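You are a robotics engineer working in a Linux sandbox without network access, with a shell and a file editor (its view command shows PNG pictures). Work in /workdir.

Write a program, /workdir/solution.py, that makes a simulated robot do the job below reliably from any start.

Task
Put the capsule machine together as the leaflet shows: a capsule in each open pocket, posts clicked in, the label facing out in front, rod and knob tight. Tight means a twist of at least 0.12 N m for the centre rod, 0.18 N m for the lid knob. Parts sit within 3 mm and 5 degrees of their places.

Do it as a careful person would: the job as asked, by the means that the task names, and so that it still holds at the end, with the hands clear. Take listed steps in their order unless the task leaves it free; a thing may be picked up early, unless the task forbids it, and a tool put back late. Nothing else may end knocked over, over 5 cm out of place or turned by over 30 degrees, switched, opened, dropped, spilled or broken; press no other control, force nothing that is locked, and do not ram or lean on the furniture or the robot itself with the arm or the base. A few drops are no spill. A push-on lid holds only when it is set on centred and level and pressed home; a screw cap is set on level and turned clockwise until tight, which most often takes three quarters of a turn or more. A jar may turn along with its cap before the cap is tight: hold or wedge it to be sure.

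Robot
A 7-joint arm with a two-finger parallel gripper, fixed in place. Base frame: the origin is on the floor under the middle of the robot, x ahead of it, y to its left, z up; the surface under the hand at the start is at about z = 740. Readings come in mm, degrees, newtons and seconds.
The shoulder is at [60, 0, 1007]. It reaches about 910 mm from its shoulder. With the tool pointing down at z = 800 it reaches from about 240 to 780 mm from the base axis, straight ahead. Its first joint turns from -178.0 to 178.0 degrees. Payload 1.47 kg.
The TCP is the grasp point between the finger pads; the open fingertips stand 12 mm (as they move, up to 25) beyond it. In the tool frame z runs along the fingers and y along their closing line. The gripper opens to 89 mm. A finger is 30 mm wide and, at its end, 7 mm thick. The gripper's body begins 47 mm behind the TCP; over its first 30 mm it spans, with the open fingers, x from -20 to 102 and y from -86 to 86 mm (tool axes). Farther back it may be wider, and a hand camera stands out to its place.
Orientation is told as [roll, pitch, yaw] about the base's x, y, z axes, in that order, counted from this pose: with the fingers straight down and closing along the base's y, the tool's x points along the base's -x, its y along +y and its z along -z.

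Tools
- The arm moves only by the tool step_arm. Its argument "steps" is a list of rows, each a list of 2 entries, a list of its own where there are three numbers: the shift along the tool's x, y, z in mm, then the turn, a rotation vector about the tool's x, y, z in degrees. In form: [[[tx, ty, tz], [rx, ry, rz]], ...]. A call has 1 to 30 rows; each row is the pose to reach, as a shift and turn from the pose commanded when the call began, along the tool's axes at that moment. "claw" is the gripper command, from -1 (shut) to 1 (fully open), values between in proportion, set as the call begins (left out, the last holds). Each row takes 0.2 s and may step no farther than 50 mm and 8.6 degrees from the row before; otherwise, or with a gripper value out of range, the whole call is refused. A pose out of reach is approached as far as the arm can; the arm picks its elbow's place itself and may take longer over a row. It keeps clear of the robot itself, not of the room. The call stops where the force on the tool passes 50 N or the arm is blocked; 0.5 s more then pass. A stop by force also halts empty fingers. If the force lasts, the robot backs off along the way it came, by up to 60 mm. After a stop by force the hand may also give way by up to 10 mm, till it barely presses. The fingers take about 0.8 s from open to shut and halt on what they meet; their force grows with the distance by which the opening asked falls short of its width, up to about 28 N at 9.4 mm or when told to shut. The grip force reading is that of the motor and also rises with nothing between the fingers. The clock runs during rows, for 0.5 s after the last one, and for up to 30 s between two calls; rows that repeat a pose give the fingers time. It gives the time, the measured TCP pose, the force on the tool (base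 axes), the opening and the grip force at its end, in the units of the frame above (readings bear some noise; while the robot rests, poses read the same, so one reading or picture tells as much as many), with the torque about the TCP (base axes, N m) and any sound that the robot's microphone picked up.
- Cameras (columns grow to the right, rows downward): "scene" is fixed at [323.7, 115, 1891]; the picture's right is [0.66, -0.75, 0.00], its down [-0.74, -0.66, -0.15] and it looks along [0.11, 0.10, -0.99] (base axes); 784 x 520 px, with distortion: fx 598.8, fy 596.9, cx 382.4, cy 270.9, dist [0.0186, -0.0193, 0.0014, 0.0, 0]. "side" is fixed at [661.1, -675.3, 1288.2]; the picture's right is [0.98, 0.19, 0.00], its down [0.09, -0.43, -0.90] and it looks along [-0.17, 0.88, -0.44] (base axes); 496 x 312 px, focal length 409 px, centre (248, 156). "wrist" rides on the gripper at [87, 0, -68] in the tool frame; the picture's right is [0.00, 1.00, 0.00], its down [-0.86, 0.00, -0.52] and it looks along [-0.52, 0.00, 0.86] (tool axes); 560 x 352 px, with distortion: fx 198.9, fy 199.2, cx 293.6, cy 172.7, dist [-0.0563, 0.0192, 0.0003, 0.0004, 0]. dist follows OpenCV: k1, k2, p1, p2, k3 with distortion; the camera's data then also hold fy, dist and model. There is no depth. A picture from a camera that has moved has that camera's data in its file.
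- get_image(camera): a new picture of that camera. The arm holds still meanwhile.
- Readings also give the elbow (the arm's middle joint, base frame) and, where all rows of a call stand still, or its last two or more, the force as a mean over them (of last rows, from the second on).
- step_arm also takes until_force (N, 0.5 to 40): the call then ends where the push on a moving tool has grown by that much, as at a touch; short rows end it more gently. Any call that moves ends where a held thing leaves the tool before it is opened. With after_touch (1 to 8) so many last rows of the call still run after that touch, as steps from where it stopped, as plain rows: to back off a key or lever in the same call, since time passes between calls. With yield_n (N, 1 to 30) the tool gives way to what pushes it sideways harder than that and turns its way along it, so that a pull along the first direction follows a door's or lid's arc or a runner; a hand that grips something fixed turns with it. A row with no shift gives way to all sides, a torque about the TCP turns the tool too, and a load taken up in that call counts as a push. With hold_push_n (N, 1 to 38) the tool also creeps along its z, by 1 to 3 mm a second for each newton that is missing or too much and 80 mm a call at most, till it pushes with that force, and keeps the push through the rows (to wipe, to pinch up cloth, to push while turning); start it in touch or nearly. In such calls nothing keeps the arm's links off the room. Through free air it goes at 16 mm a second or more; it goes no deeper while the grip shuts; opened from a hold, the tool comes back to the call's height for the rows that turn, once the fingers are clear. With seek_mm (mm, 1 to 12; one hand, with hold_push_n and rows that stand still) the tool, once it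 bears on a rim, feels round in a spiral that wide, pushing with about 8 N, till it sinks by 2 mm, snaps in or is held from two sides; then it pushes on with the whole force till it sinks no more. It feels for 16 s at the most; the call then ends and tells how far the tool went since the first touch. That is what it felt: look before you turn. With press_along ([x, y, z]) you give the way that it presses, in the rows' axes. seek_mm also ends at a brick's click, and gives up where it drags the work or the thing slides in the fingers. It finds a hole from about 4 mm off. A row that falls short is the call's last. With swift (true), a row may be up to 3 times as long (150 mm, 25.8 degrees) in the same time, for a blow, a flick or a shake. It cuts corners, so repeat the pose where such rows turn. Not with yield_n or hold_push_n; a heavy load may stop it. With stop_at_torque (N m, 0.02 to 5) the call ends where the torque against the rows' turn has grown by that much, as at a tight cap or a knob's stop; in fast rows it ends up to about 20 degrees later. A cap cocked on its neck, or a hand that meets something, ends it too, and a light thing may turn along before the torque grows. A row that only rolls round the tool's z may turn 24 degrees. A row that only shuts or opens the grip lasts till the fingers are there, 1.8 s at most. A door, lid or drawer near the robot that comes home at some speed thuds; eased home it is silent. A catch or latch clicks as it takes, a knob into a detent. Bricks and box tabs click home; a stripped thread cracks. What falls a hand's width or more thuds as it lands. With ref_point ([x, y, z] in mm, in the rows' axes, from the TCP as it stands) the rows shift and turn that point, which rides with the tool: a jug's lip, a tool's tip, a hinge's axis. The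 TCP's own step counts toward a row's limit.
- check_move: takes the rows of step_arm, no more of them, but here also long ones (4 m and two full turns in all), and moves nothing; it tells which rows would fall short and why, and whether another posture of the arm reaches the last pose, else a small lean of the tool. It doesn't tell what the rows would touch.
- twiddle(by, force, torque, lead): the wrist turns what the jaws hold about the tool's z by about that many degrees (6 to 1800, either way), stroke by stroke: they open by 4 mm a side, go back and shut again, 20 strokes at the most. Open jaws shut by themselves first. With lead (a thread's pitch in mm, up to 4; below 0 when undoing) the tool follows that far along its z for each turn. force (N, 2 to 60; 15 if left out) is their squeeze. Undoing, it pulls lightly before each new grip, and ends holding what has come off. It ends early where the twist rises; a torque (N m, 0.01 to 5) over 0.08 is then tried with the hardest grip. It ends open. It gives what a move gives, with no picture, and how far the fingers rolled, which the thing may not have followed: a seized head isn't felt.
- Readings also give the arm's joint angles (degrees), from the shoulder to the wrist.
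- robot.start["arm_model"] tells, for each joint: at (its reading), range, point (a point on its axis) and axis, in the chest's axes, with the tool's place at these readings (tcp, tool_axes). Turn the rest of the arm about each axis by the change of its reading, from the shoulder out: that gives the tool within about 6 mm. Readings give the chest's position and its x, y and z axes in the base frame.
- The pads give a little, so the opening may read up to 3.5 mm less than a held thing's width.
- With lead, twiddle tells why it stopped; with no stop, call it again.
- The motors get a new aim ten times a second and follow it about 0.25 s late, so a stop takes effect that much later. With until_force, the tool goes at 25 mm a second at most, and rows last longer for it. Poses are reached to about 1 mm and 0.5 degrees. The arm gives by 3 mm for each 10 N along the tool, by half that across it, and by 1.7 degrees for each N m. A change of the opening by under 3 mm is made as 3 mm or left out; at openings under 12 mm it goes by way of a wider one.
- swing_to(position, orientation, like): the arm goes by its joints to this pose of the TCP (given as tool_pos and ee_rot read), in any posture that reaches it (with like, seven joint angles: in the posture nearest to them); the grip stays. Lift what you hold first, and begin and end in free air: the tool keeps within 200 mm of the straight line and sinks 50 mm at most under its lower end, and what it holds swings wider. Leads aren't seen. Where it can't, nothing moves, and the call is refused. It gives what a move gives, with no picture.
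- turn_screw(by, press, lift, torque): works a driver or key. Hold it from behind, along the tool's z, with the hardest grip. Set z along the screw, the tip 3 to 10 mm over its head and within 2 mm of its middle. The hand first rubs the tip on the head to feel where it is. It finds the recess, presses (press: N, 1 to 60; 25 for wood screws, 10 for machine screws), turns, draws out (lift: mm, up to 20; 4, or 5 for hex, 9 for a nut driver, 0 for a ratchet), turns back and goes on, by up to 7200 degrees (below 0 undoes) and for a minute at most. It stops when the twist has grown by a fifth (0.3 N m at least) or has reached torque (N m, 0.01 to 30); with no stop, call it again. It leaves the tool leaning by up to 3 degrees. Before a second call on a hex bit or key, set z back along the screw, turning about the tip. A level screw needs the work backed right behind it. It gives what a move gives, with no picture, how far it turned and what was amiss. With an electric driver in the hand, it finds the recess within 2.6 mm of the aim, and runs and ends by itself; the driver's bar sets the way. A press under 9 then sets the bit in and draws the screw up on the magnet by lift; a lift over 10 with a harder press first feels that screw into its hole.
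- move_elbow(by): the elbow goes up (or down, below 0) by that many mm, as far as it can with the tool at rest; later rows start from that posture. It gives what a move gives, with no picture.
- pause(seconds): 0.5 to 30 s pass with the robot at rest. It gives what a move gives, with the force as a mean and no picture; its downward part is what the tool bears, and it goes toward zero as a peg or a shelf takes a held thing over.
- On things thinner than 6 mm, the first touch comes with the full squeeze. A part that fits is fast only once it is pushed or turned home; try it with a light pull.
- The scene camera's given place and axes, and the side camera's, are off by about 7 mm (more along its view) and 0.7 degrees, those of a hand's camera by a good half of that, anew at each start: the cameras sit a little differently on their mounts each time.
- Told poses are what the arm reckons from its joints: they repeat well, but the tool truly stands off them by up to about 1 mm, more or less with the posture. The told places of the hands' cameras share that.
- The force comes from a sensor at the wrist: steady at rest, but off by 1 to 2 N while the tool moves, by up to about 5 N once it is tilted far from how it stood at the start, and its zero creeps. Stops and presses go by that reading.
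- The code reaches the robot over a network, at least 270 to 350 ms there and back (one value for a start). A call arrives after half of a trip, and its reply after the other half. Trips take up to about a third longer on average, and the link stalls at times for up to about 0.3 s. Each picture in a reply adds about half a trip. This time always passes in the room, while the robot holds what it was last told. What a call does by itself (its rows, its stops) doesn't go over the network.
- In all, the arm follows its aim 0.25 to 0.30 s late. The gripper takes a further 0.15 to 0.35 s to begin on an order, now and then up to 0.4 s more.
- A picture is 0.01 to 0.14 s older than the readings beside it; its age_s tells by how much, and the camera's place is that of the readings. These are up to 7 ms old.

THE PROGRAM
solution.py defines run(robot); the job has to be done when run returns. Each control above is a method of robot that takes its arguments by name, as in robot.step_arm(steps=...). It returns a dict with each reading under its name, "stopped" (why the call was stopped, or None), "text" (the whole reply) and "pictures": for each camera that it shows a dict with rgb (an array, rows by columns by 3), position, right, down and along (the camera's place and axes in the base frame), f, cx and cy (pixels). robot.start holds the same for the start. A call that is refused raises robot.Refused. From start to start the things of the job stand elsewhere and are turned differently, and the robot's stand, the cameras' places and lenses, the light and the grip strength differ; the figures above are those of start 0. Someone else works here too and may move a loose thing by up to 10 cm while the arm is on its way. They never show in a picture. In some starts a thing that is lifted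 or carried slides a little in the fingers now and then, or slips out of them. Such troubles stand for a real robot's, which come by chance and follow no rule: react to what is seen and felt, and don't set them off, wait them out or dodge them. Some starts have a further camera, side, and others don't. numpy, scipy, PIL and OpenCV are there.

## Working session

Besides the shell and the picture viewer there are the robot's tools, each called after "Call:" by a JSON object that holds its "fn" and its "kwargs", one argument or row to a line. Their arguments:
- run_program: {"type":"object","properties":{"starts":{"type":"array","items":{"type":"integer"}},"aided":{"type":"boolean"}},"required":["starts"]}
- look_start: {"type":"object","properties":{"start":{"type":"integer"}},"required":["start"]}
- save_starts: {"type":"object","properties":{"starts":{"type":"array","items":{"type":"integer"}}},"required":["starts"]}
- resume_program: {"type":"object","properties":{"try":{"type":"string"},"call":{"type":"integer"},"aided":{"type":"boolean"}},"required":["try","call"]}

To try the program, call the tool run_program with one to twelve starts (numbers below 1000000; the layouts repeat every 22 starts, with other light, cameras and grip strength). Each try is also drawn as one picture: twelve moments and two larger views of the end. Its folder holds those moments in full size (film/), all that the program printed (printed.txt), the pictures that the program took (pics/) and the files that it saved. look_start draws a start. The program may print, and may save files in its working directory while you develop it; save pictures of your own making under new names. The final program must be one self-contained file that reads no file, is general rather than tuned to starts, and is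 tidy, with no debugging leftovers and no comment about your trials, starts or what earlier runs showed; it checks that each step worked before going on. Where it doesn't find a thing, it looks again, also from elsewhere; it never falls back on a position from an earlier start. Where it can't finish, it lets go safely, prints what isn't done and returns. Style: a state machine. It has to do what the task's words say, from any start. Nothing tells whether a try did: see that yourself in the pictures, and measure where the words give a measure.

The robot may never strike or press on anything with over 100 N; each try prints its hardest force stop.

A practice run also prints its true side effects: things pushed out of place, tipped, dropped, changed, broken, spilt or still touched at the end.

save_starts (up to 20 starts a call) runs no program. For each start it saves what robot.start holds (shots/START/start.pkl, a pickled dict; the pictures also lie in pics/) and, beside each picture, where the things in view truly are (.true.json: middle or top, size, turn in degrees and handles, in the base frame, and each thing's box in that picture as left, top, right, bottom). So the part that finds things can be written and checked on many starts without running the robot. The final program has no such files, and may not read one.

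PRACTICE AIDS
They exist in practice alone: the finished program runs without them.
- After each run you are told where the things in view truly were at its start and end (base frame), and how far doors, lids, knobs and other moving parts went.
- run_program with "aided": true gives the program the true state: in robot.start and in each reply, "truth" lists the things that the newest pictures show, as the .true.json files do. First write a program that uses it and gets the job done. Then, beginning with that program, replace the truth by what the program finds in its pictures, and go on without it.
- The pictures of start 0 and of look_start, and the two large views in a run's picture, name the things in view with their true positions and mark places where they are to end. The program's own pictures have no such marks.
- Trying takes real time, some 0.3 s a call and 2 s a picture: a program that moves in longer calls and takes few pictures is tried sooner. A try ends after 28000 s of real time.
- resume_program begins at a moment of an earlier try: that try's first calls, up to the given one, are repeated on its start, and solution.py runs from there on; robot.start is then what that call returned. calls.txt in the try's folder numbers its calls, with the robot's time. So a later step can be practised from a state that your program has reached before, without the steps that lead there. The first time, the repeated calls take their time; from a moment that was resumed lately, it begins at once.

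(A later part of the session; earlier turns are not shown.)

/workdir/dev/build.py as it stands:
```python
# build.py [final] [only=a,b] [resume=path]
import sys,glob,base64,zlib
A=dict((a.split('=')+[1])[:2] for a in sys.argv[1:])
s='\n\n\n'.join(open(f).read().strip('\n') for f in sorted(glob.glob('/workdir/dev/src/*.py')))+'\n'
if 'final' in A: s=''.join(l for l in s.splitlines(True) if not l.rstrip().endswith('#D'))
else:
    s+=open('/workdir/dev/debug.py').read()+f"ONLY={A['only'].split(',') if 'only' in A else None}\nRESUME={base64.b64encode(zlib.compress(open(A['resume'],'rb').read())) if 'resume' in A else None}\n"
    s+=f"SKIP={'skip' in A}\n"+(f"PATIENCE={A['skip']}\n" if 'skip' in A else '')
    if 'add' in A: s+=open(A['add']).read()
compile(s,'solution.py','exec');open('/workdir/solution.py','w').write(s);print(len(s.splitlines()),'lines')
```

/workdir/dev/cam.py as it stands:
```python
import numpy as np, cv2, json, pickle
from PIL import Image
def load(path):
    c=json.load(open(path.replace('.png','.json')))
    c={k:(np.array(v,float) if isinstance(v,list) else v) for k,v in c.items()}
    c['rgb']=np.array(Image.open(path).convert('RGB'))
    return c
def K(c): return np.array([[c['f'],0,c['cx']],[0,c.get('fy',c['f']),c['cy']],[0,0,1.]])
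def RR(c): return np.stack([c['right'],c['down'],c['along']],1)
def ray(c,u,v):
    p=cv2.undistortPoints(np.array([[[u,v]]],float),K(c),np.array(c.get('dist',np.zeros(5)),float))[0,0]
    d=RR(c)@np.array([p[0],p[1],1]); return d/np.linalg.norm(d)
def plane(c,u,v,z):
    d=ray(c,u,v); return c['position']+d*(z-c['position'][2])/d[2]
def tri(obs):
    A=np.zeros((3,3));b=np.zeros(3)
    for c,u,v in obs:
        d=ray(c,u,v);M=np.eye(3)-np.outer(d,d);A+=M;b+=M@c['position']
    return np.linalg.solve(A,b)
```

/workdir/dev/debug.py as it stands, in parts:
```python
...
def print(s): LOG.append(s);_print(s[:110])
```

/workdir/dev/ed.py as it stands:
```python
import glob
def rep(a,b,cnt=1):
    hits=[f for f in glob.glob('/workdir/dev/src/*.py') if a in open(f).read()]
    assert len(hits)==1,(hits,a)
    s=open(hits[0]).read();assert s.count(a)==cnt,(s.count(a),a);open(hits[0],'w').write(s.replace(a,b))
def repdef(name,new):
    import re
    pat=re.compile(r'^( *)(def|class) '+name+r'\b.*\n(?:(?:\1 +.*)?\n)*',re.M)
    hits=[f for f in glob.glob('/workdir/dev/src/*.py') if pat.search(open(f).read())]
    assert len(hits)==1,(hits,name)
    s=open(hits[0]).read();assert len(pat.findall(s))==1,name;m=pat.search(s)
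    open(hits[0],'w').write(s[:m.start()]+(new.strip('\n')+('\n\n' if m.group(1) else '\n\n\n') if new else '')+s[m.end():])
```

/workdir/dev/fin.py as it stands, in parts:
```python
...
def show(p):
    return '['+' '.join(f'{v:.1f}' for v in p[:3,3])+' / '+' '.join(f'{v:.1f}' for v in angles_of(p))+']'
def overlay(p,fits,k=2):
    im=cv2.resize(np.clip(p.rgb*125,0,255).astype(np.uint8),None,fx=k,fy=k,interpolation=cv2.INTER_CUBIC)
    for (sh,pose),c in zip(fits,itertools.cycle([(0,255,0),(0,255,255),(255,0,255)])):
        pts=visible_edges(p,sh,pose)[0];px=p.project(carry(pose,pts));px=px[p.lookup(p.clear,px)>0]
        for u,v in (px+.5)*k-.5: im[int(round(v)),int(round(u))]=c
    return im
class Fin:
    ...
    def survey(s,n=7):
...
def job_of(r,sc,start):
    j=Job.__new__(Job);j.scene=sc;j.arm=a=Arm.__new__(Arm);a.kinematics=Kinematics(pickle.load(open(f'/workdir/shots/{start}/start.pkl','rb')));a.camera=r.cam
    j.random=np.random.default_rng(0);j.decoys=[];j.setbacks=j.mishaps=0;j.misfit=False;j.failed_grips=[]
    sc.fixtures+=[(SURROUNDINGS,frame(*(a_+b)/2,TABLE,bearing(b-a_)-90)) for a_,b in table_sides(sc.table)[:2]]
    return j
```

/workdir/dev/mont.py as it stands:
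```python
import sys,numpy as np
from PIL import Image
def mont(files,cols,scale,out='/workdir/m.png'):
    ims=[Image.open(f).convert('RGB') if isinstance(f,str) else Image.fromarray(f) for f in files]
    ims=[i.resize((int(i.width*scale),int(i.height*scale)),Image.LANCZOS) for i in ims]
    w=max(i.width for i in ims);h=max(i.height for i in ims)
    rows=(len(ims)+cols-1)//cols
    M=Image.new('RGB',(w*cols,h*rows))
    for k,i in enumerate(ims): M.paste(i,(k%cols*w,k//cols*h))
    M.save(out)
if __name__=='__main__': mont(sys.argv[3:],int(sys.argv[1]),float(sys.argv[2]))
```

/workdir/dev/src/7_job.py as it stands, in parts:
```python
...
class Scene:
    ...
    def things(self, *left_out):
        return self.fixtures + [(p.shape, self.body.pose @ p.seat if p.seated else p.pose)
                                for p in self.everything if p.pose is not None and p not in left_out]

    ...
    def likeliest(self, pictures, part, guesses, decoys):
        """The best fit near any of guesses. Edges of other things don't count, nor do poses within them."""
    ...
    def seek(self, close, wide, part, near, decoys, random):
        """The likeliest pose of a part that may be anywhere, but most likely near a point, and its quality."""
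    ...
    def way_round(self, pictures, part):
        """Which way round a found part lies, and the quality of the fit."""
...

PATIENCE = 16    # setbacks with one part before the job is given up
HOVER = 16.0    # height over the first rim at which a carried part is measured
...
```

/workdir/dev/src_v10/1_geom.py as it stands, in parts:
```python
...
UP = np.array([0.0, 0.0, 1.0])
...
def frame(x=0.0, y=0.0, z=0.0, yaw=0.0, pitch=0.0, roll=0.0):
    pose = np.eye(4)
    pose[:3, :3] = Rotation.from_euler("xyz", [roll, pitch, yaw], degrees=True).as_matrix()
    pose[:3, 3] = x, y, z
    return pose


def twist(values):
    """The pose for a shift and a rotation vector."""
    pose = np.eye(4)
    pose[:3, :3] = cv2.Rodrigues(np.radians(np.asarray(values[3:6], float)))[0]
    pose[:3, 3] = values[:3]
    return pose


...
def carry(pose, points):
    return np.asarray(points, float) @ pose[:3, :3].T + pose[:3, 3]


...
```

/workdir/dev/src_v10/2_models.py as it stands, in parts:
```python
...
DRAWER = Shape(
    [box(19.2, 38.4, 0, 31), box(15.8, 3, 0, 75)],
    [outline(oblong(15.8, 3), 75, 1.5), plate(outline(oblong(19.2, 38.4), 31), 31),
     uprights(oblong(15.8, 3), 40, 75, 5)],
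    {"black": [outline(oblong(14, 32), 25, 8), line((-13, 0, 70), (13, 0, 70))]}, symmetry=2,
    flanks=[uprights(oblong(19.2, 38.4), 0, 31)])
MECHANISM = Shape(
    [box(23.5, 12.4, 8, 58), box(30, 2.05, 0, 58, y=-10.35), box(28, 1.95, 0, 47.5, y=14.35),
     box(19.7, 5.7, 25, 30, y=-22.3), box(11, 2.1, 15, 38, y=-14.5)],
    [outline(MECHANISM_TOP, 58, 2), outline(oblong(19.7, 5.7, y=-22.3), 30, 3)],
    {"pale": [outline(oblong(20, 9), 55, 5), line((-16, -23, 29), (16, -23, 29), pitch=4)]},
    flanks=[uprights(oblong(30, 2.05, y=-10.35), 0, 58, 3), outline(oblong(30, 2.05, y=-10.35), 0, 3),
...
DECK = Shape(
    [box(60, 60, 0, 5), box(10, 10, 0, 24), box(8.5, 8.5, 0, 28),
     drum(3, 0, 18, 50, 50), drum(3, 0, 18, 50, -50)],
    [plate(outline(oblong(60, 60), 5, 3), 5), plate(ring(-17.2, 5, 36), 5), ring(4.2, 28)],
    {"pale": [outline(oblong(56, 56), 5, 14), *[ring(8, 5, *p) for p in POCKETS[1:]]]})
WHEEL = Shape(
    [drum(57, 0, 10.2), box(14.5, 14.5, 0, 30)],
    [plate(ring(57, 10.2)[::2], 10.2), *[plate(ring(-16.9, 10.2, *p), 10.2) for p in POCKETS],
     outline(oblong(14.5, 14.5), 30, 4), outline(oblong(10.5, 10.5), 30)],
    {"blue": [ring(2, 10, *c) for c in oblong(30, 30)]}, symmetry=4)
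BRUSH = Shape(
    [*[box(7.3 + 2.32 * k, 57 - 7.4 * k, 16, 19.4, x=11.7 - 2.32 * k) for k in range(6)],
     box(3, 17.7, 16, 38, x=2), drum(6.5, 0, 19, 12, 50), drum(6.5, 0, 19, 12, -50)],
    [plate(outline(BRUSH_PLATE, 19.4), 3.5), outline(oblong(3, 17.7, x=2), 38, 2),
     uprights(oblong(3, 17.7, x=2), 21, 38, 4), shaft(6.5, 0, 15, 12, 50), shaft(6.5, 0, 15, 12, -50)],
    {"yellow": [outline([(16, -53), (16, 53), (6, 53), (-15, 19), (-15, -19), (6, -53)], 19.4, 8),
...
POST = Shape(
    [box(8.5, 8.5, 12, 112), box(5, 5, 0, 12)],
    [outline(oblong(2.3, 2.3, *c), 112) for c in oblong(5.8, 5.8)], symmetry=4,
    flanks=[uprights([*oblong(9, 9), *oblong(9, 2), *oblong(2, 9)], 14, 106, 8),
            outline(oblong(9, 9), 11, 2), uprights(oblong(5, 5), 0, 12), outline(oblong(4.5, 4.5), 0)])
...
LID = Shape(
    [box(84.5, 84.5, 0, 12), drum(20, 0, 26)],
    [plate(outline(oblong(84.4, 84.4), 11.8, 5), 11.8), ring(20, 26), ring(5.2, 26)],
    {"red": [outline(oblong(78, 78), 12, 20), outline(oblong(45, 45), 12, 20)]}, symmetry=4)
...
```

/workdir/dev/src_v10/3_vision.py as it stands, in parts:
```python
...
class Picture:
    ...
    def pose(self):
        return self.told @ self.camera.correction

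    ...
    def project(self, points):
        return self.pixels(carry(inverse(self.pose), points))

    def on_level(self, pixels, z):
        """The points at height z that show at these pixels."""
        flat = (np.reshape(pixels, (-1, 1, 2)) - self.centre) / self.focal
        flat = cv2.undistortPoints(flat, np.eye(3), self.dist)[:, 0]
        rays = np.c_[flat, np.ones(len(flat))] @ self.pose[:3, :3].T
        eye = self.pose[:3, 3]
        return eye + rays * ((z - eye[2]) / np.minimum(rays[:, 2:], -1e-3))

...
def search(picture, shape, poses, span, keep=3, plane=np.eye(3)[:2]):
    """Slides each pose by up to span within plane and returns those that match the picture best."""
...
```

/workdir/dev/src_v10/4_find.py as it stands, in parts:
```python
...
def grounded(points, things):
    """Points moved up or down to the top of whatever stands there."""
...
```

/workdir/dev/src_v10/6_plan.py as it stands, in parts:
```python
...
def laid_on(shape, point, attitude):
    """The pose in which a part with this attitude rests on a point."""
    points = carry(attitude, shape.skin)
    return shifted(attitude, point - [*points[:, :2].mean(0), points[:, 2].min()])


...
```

```bash
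cd /workdir/dev; cat > g2.py <<'E'
from fin import *
from scipy.spatial import ConvexHull
def att(shape):
    faces=np.unique(ConvexHull(shape.skin).equations.round(4),axis=0)
    c=np.average(shape.solids[:,:3],0,shape.solids[:,3:6].prod(1))
    out=[]
    for *n,d in faces:
        n=np.array(n);h=-(n@c+d);foot=c+h*n
        if (faces[:,:3]@foot+faces[:,3]).max()<0.02: out.append((n,h))
    return out
for nm in 'MECHANISM DRAWER BRUSH DECK WHEEL LID POST'.split():
    print(nm,[(n.round(2).tolist(),round(h,1)) for n,h in att(globals()[nm])][:16])
r=Fin('041_start197');sc=r.survey()
P={p.name:p for p in sc.parts};P['coin drawer'].seated=True
part=P['coin mechanism'];ls=carry(part.pose,part.shape.middle);part.pose=None
j=job_of(r,sc,197)
ims=[]
for w,c in [((78,80,82),(91,94,96)),((98,100,102),(112,114,116)),((185,187,189),(192,194,196)),((300,302,304),(313,315,317))]:
    wide,close=([r.pic(k) for k in g] for g in (w,c))
    near=close[1].on_level(np.array([[293,153]]),760)[0]
    part.pose=None
    part.pose,q=sc.seek(close,wide,part,near,[],j.random);print('seek',show(part.pose),q,part.pose[2,:3])
    part.pose,q=sc.way_round(close,part);print('way',show(part.pose),q,part.pose[2,:3])
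    ground=grounded([carry(part.pose,part.shape.middle)],sc.things(part))[0]
    best=[]
    for n,h in att(MECHANISM):
        a=twist([0,0,0,*Rotation.align_vectors([-UP],[n])[0].as_rotvec(degrees=True)])
        ly=[laid_on(MECHANISM,ground,frame(yaw=y)@a) for y in range(0,360,10)]
        g=[p for pic in close for p in search(pic,MECHANISM,ly,30,2)]
        p,q=sc.likeliest(close,part,g,[]);print('   ',n,show(p),round(q,2),p[2,:3]);best.append((q,p))
    q,p=max(best,key=lambda b:b[0])
    for pic in close:
        u,v=(pic.project(carry(p,MECHANISM.middle))*4).astype(int).ravel()
        ims.append(overlay(pic,[(MECHANISM,p)],4)[max(v-170,0):v+170,max(u-170,0):u+170])
mont(ims,3,1)
E
python3 g2.py
```

```text
MECHANISM [([-1.0, 0.08, -0.0], np.float64(29.3)), ([-0.83, -0.55, -0.0], np.float64(31.4)), ([0.0, -0.87, 0.49], np.float64(23.2)), ([0.0, -0.85, -0.53], np.float64(26.1)), ([-0.0, -0.0, -1.0], np.float64(30.9)), ([0.0, -0.0, 1.0], np.float64(27.1)), ([0.0, 1.0, -0.0], np.float64(17.2)), ([0.83, -0.55, 0.0], np.float64(31.4)), ([1.0, 0.08, -0.0], np.float64(29.3))]
DRAWER [([-1.0, -0.0, -0.0], np.float64(19.2)), ([0.0, -1.0, 0.0], np.float64(38.4)), ([0.0, -0.78, 0.63], np.float64(37.8)), ([-0.0, -0.0, -1.0], np.float64(18.5)), ([0.0, 0.0, 1.0], np.float64(56.5)), ([0.0, 0.78, 0.63], np.float64(37.8)), ([0.0, 1.0, -0.0], np.float64(38.4)), ([1.0, -0.0, -0.0], np.float64(19.2))]
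BRUSH [([-1.0, 0.0, -0.0], np.float64(25.2)), ([-0.72, 0.0, 0.69], np.float64(19.5)), ([-0.55, 0.0, -0.84], np.float64(15.1)), ([-0.0, -1.0, -0.0], np.float64(57.0)), ([0.0, -1.0, -0.03], np.float64(57.0)), ([-0.0, -0.0, -1.0], np.float64(17.5)), ([-0.0, 1.0, -0.03], np.float64(57.0)), ([-0.0, 1.0, -0.0], np.float64(57.0)), ([0.8, -0.0, 0.6], np.float64(11.2)), ([1.0, -0.0, 0.0], np.float64(12.6))]
DECK [([-1.0, -0.0, -0.0], np.float64(60.7)), ([-0.41, 0.0, 0.91], np.float64(25.1)), ([0.0, -1.0, -0.0], np.float64(60.0)), ([-0.0, -0.0, -1.0], np.float64(4.6)), ([-0.0, -0.0, 1.0], np.float64(23.4)), ([0.0, 1.0, -0.0], np.float64(60.0)), ([1.0, -0.0, -0.0], np.float64(59.3))]
WHEEL [([-0.99, -0.12, -0.0], np.float64(56.6)), ([-0.99, 0.12, 0.0], np.float64(56.6)), ([-0.94, -0.35, -0.0], np.float64(56.7)), ([-0.94, 0.35, 0.0], np.float64(56.7)), ([-0.85, -0.53, 0.0], np.float64(56.8)), ([-0.85, 0.53, -0.0], np.float64(56.8)), ([-0.76, -0.66, -0.0], np.float64(56.9)), ([-0.76, 0.66, 0.0], np.float64(56.9)), ([-0.66, -0.76, 0.0], np.float64(56.9)), ([-0.66, 0.76, -0.0], np.float64(56.9)), ([-0.53, -0.85, 0.0], np.float64(56.8)), ([-0.53, 0.85, 0.0], np.float64(56.8)), ([-0.35, -0.94, 0.0], np.float64(56.7)), ([-0.35, 0.94, -0.0], np.float64(56.7)), ([-0.12, -0.99, 0.0], np.float64(56.6)), ([-0.12, 0.99, 0.0], np.float64(56.6))]
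LID [([-1.0, -0.0, -0.0], np.float64(84.5)), ([0.0, -1.0, 0.0], np.float64(84.5)), ([-0.0, -0.0, -1.0], np.float64(6.8)), ([0.0, 0.0, 1.0], np.float64(19.2)), ([0.0, 1.0, -0.0], np.float64(84.5)), ([1.0, -0.0, -0.0], np.float64(84.5))]
POST [([-1.0, -0.0, -0.0], np.float64(8.5)), ([0.0, -1.0, 0.0], np.float64(8.5)), ([-0.0, -0.0, -1.0], np.float64(59.8)), ([-0.0, -0.0, 1.0], np.float64(52.2)), ([0.0, 1.0, -0.0], np.float64(8.5)), ([1.0, -0.0, -0.0], np.float64(8.5))]
body [545.8 -178.2 740.0 / 0.0 0.0 -77.0] 0.7901234567901234
seek [287.3 -121.7 780.2 / 123.5 -0.5 -108.4] 0.5617316520974875 [ 0.01  0.83 -0.55]
way [287.2 -121.8 780.1 / 123.5 -0.8 -108.6] 0.5623261022084866 [ 0.01  0.83 -0.55]
    [-1.    0.08 -0.  ] [281.8 -82.6 770.7 / -110.1 -83.5 -177.5] 0.41 [ 0.99 -0.11 -0.04]
    [-0.83 -0.55 -0.  ] [232.1 -103.2 773.1 / 89.9 -53.8 71.5] 0.35 [0.81 0.59 0.  ]
    [ 0.   -0.87  0.49] [288.6 -122.6 778.4 / 120.1 -0.6 -108.7] 0.63 [ 0.01  0.87 -0.5 ]
    [ 0.   -0.85 -0.53] [240.9 -106.6 748.6 / 57.2 1.0 71.2] 0.53 [-0.02  0.84  0.54]
    [-0. -0. -1.] [268.0 -113.9 740.0 / 0.0 0.0 72.0] 0.43 [0. 0. 1.]
    [ 0. -0.  1.] [262.3 -114.8 798.0 / 180.0 0.0 159.1] 0.32 [ 0. -0. -1.]
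    [ 0.  1. -0.] [273.8 -87.0 762.2 / -92.4 -3.7 160.8] 0.44 [ 0.06 -1.   -0.04]
    [ 0.83 -0.55  0.  ] [287.3 -141.1 772.1 / 83.9 57.6 -125.9] 0.33 [-0.84  0.53  0.06]
    [ 1.    0.08 -0.  ] [261.7 -144.0 770.7 / -117.6 84.6 -45.2] 0.4 [-1.   -0.08 -0.04]
seek [293.3 -123.8 756.3 / -90.0 0.0 72.5] 0.47297297297297297 [-0. -1. -0.]Traceback (most recent call last):
  File "/workdir/dev/g2.py", line 23, in <module>
    part.pose,q=sc.way_round(close,part);print('way',show(part.pose),q,part.pose[2,:3])
                                                     ~~~~^^^^^^^^^^^
  File "/workdir/dev/fin.py", line 9, in show
    return '['+' '.join(f'{v:.1f}' for v in p[:3,3])+' / '+' '.join(f'{v:.1f}' for v in angles_of(p))+']'
                                            ~^^^^^^
TypeError: 'NoneType' object is not subscriptable
```

View /workdir/m.png

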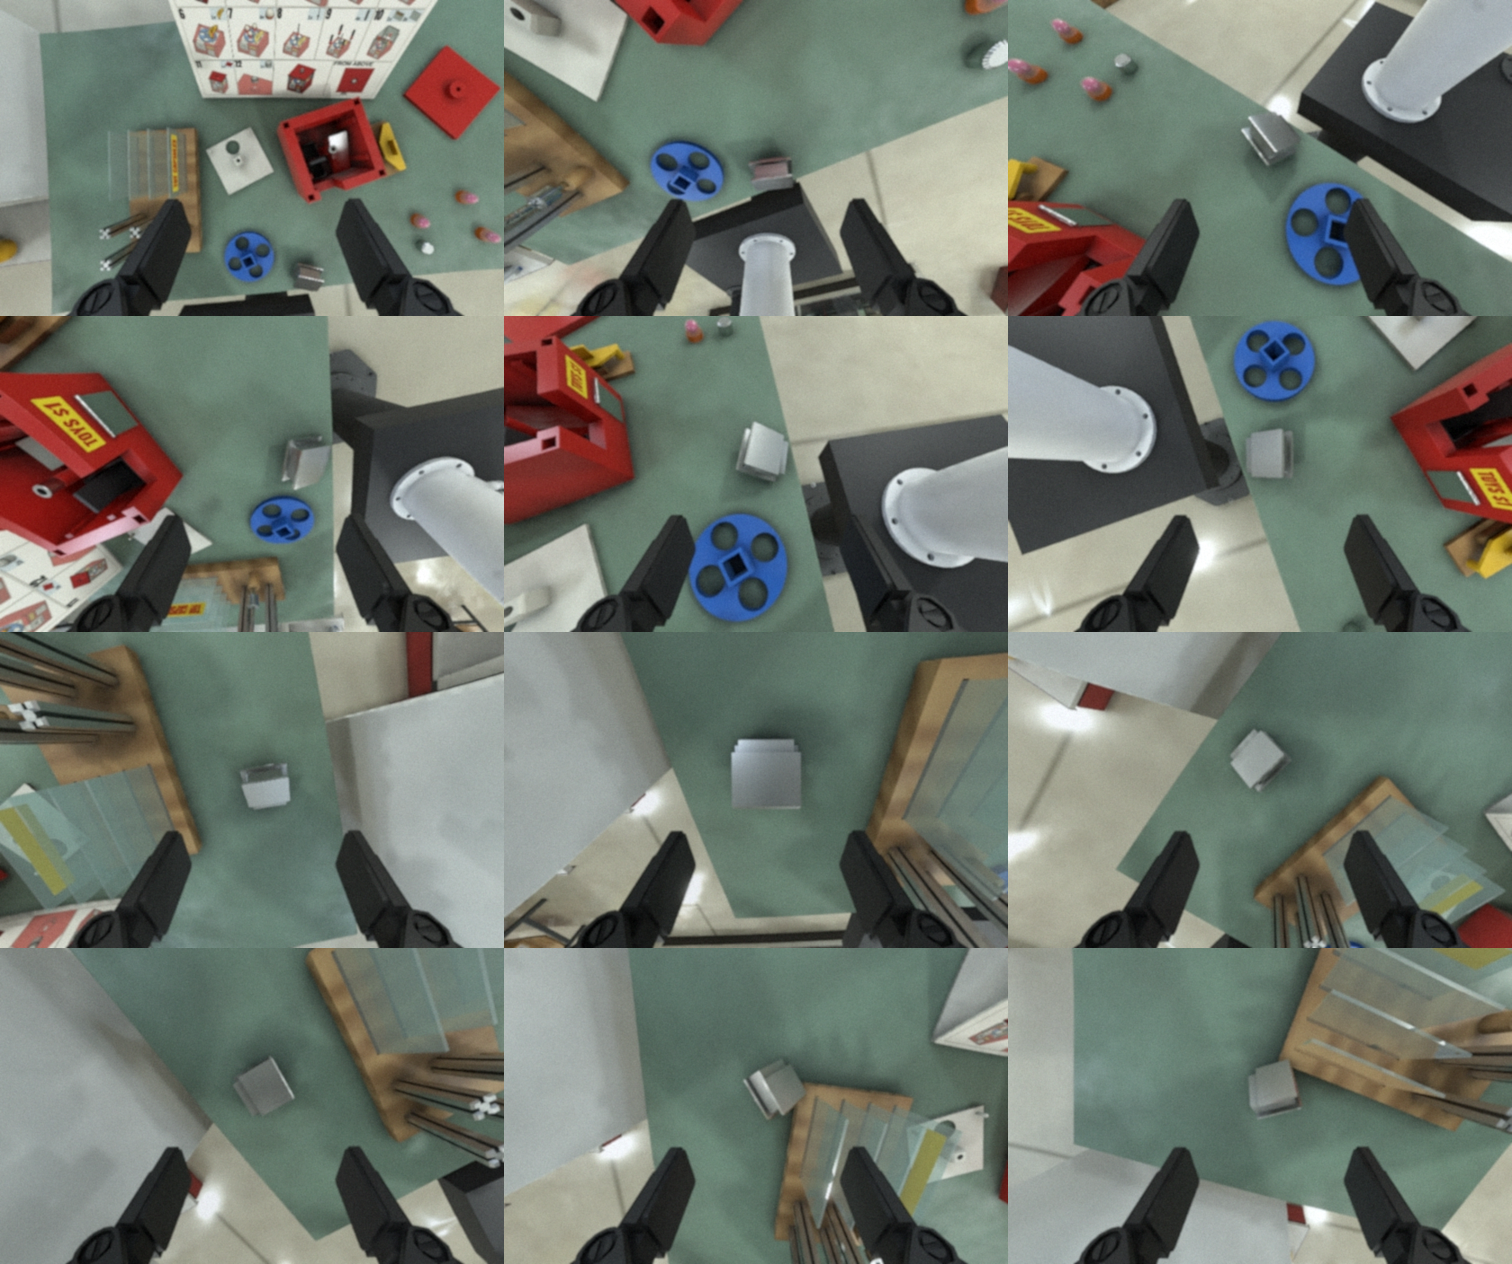

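```bash
cd /workdir/dev; sed -i 's/(112,114,116)/(104,106,108)/; s/^for nm in .*/for nm in []:/' g2.py; python3 g2.py
```

```text
body [545.8 -178.2 740.0 / 0.0 0.0 -77.0] 0.7901234567901234
seek [287.3 -121.7 780.2 / 123.5 -0.5 -108.4] 0.5617316520974875 [ 0.01  0.83 -0.55]
way [287.2 -121.8 780.1 / 123.5 -0.8 -108.6] 0.5623261022084866 [ 0.01  0.83 -0.55]
    [-1.    0.08 -0.  ] [281.8 -82.6 770.7 / -110.1 -83.5 -177.5] 0.41 [ 0.99 -0.11 -0.04]
    [-0.83 -0.55 -0.  ] [232.1 -103.2 773.1 / 89.9 -53.8 71.5] 0.35 [0.81 0.59 0.  ]
    [ 0.   -0.87  0.49] [288.6 -122.6 778.4 / 120.1 -0.6 -108.7] 0.63 [ 0.01  0.87 -0.5 ]
    [ 0.   -0.85 -0.53] [240.9 -106.6 748.6 / 57.2 1.0 71.2] 0.53 [-0.02  0.84  0.54]
    [-0. -0. -1.] [268.0 -113.9 740.0 / 0.0 0.0 72.0] 0.43 [0. 0. 1.]
    [ 0. -0.  1.] [262.3 -114.8 798.0 / 180.0 0.0 159.1] 0.32 [ 0. -0. -1.]
    [ 0.  1. -0.] [273.8 -87.0 762.2 / -92.4 -3.7 160.8] 0.44 [ 0.06 -1.   -0.04]
    [ 0.83 -0.55  0.  ] [287.3 -141.1 772.1 / 83.9 57.6 -125.9] 0.33 [-0.84  0.53  0.06]
    [ 1.    0.08 -0.  ] [261.7 -144.0 770.7 / -117.6 84.6 -45.2] 0.4 [-1.   -0.08 -0.04]
seek [286.8 -121.7 780.4 / 123.0 -0.1 -108.6] 0.6662011173184358 [ 0.    0.84 -0.55]
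way [286.8 -121.7 780.0 / 122.9 0.2 -108.7] 0.6792189679218968 [-0.    0.84 -0.54]
    [-1.    0.08 -0.  ] [254.0 -141.1 770.0 / -108.3 -90.0 0.0] 0.33 [ 1.  0. -0.]
    [-0.83 -0.55 -0.  ] [220.0 -107.2 772.5 / 94.9 -60.0 60.9] 0.32 [ 0.87  0.5  -0.04]
    [ 0.   -0.87  0.49] [286.7 -121.7 779.8 / 122.0 0.0 -108.4] 0.67 [-0.    0.85 -0.53]
    [ 0.   -0.85 -0.53] [240.4 -106.2 748.7 / 57.6 0.1 71.4] 0.5 [-0.    0.84  0.54]
    [-0. -0. -1.] [269.5 -117.0 740.0 / 0.0 0.0 72.3] 0.46 [0. 0. 1.]
    [ 0. -0.  1.] [263.9 -113.6 798.0 / -180.0 0.0 -107.6] 0.35 [-0.  0. -1.]
    [ 0.  1. -0.] [292.1 -126.4 756.3 / -90.0 0.0 71.0] 0.42 [ 0. -1. -0.]
    [ 0.83 -0.55  0.  ] [245.3 -139.0 773.3 / 92.2 56.1 162.1] 0.39 [-0.83  0.56 -0.02]
    [ 1.    0.08 -0.  ] [274.8 -85.8 770.0 / 107.4 90.0 0.0] 0.28 [-1. -0.  0.]
seek [536.7 401.0 781.1 / 122.8 -0.2 84.7] 0.6560213414634147 [ 0.    0.84 -0.54]
way [536.7 401.0 781.1 / 122.7 -0.3 84.7] 0.6425190839694657 [ 0.01  0.84 -0.54]
    [-1.    0.08 -0.  ] [570.6 427.3 770.0 / 83.7 -90.0 0.0] 0.35 [ 1.  0. -0.]
    [-0.83 -0.55 -0.  ] [565.7 367.9 773.8 / 97.0 -57.8 169.2] 0.44 [ 0.85  0.53 -0.06]
    [ 0.   -0.87  0.49] [536.6 400.9 781.1 / 122.7 -0.3 84.7] 0.65 [ 0.    0.84 -0.54]
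    [ 0.   -0.85 -0.53] [531.4 401.8 768.0 / 90.0 0.0 84.9] 0.49 [ 0.  1. -0.]
    [-0. -0. -1.] [568.3 410.3 740.0 / 0.0 0.0 -14.5] 0.33 [0. 0. 1.]
    [ 0. -0.  1.] [564.2 386.0 798.0 / 180.0 0.0 9.8] 0.3 [ 0.  0. -1.]
    [ 0.  1. -0.] [526.2 402.7 756.3 / -90.0 0.0 -95.5] 0.44 [-0. -1. -0.]
    [ 0.83 -0.55  0.  ] [570.9 428.0 772.7 / 94.0 58.4 -1.8] 0.43 [-0.85  0.52 -0.04]
    [ 1.    0.08 -0.  ] [564.0 369.4 774.3 / -92.2 80.7 -7.1] 0.39 [-0.99 -0.16 -0.01]
seek [608.9 286.2 775.8 / 96.9 -50.1 118.5] 0.6229970326409496 [ 0.77  0.64 -0.08]
way [608.8 285.8 776.4 / 98.0 -49.3 118.0] 0.6607255520504732 [ 0.76  0.65 -0.09]
    [-1.    0.08 -0.  ] [654.6 321.5 767.9 / -57.1 -84.3 90.3] 0.35 [ 1.   -0.08  0.05]
    [-0.83 -0.55 -0.  ] [608.8 286.2 775.8 / 97.3 -49.8 118.3] 0.65 [ 0.76  0.64 -0.08]
    [ 0.   -0.87  0.49] [652.6 279.6 768.0 / 90.0 0.0 -143.9] 0.12 [-0.  1. -0.]
    [ 0.   -0.85 -0.53] [644.0 282.1 748.8 / 60.8 -2.9 -145.2] 0.26 [0.05 0.87 0.49]
    [-0. -0. -1.] [631.2 301.2 740.0 / 0.0 0.0 -129.8] 0.4 [0. 0. 1.]
    [ 0. -0.  1.] [629.7 306.7 798.0 / 180.0 0.0 27.0] 0.38 [ 0. -0. -1.]
    [ 0.  1. -0.] [656.8 317.4 757.4 / -86.1 -6.0 123.2] 0.3 [ 0.1  -0.99  0.07]
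    [ 0.83 -0.55  0.  ] [657.3 318.4 771.1 / 83.0 49.2 -61.6] 0.49 [-0.76  0.65  0.08]
    [ 1.    0.08 -0.  ] [603.1 294.7 769.9 / -117.0 82.6 -82.6] 0.41 [-0.99 -0.11 -0.06]
```

View /workdir/m.png

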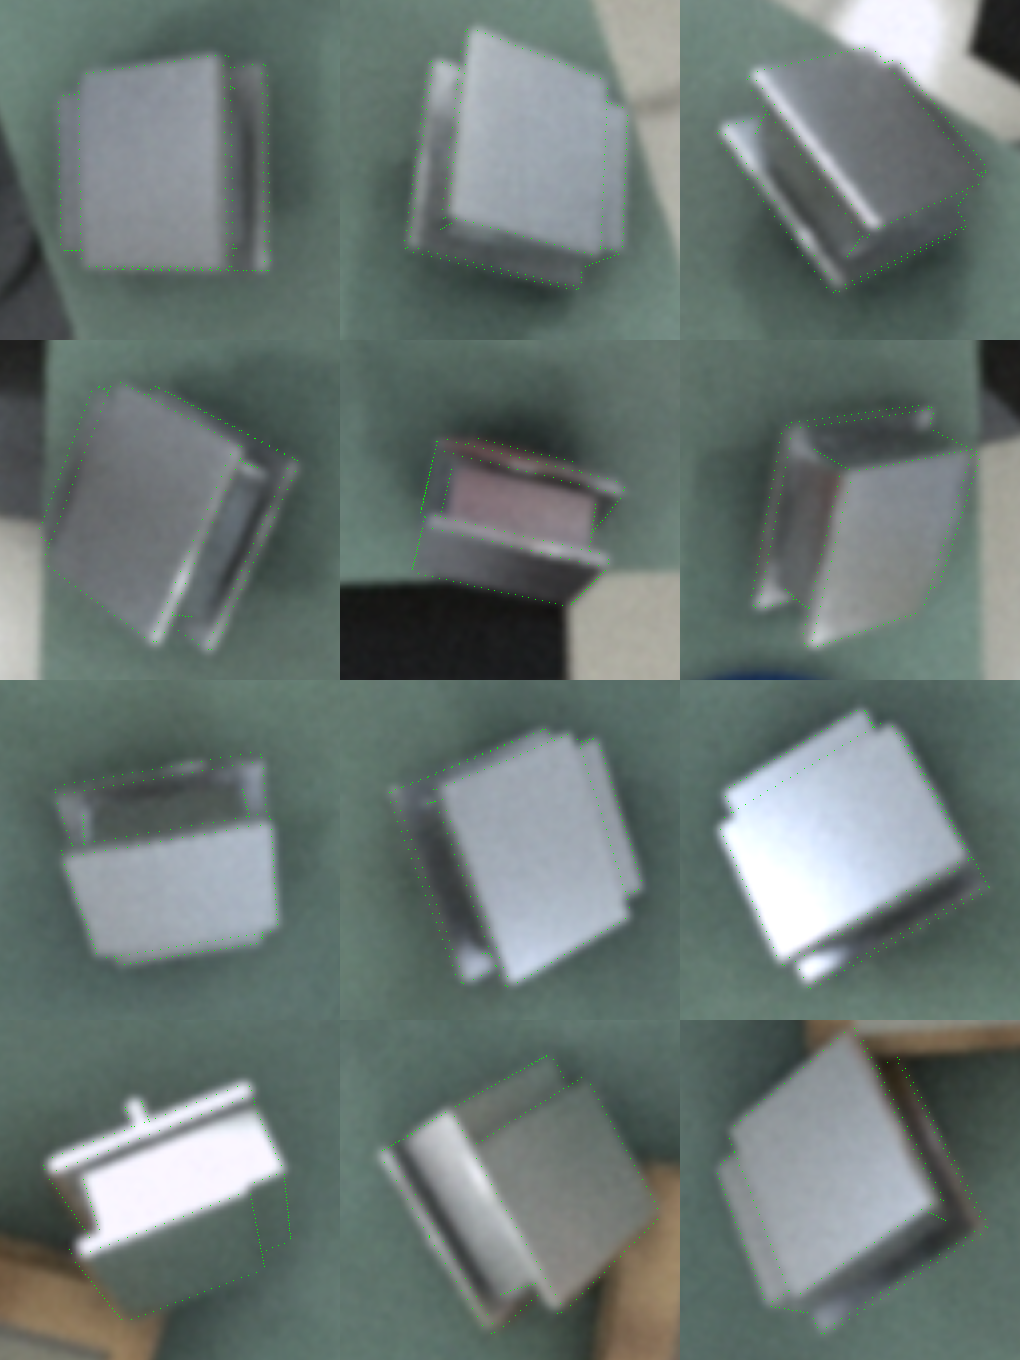

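```bash
cd /workdir/dev && python3 - <<'E'
from ed import *
rep('PATIENCE = 16 ','PATIENCE = 24 ')
E
cd .. && python3 dev/build.py
```

```text
2614 lines
```

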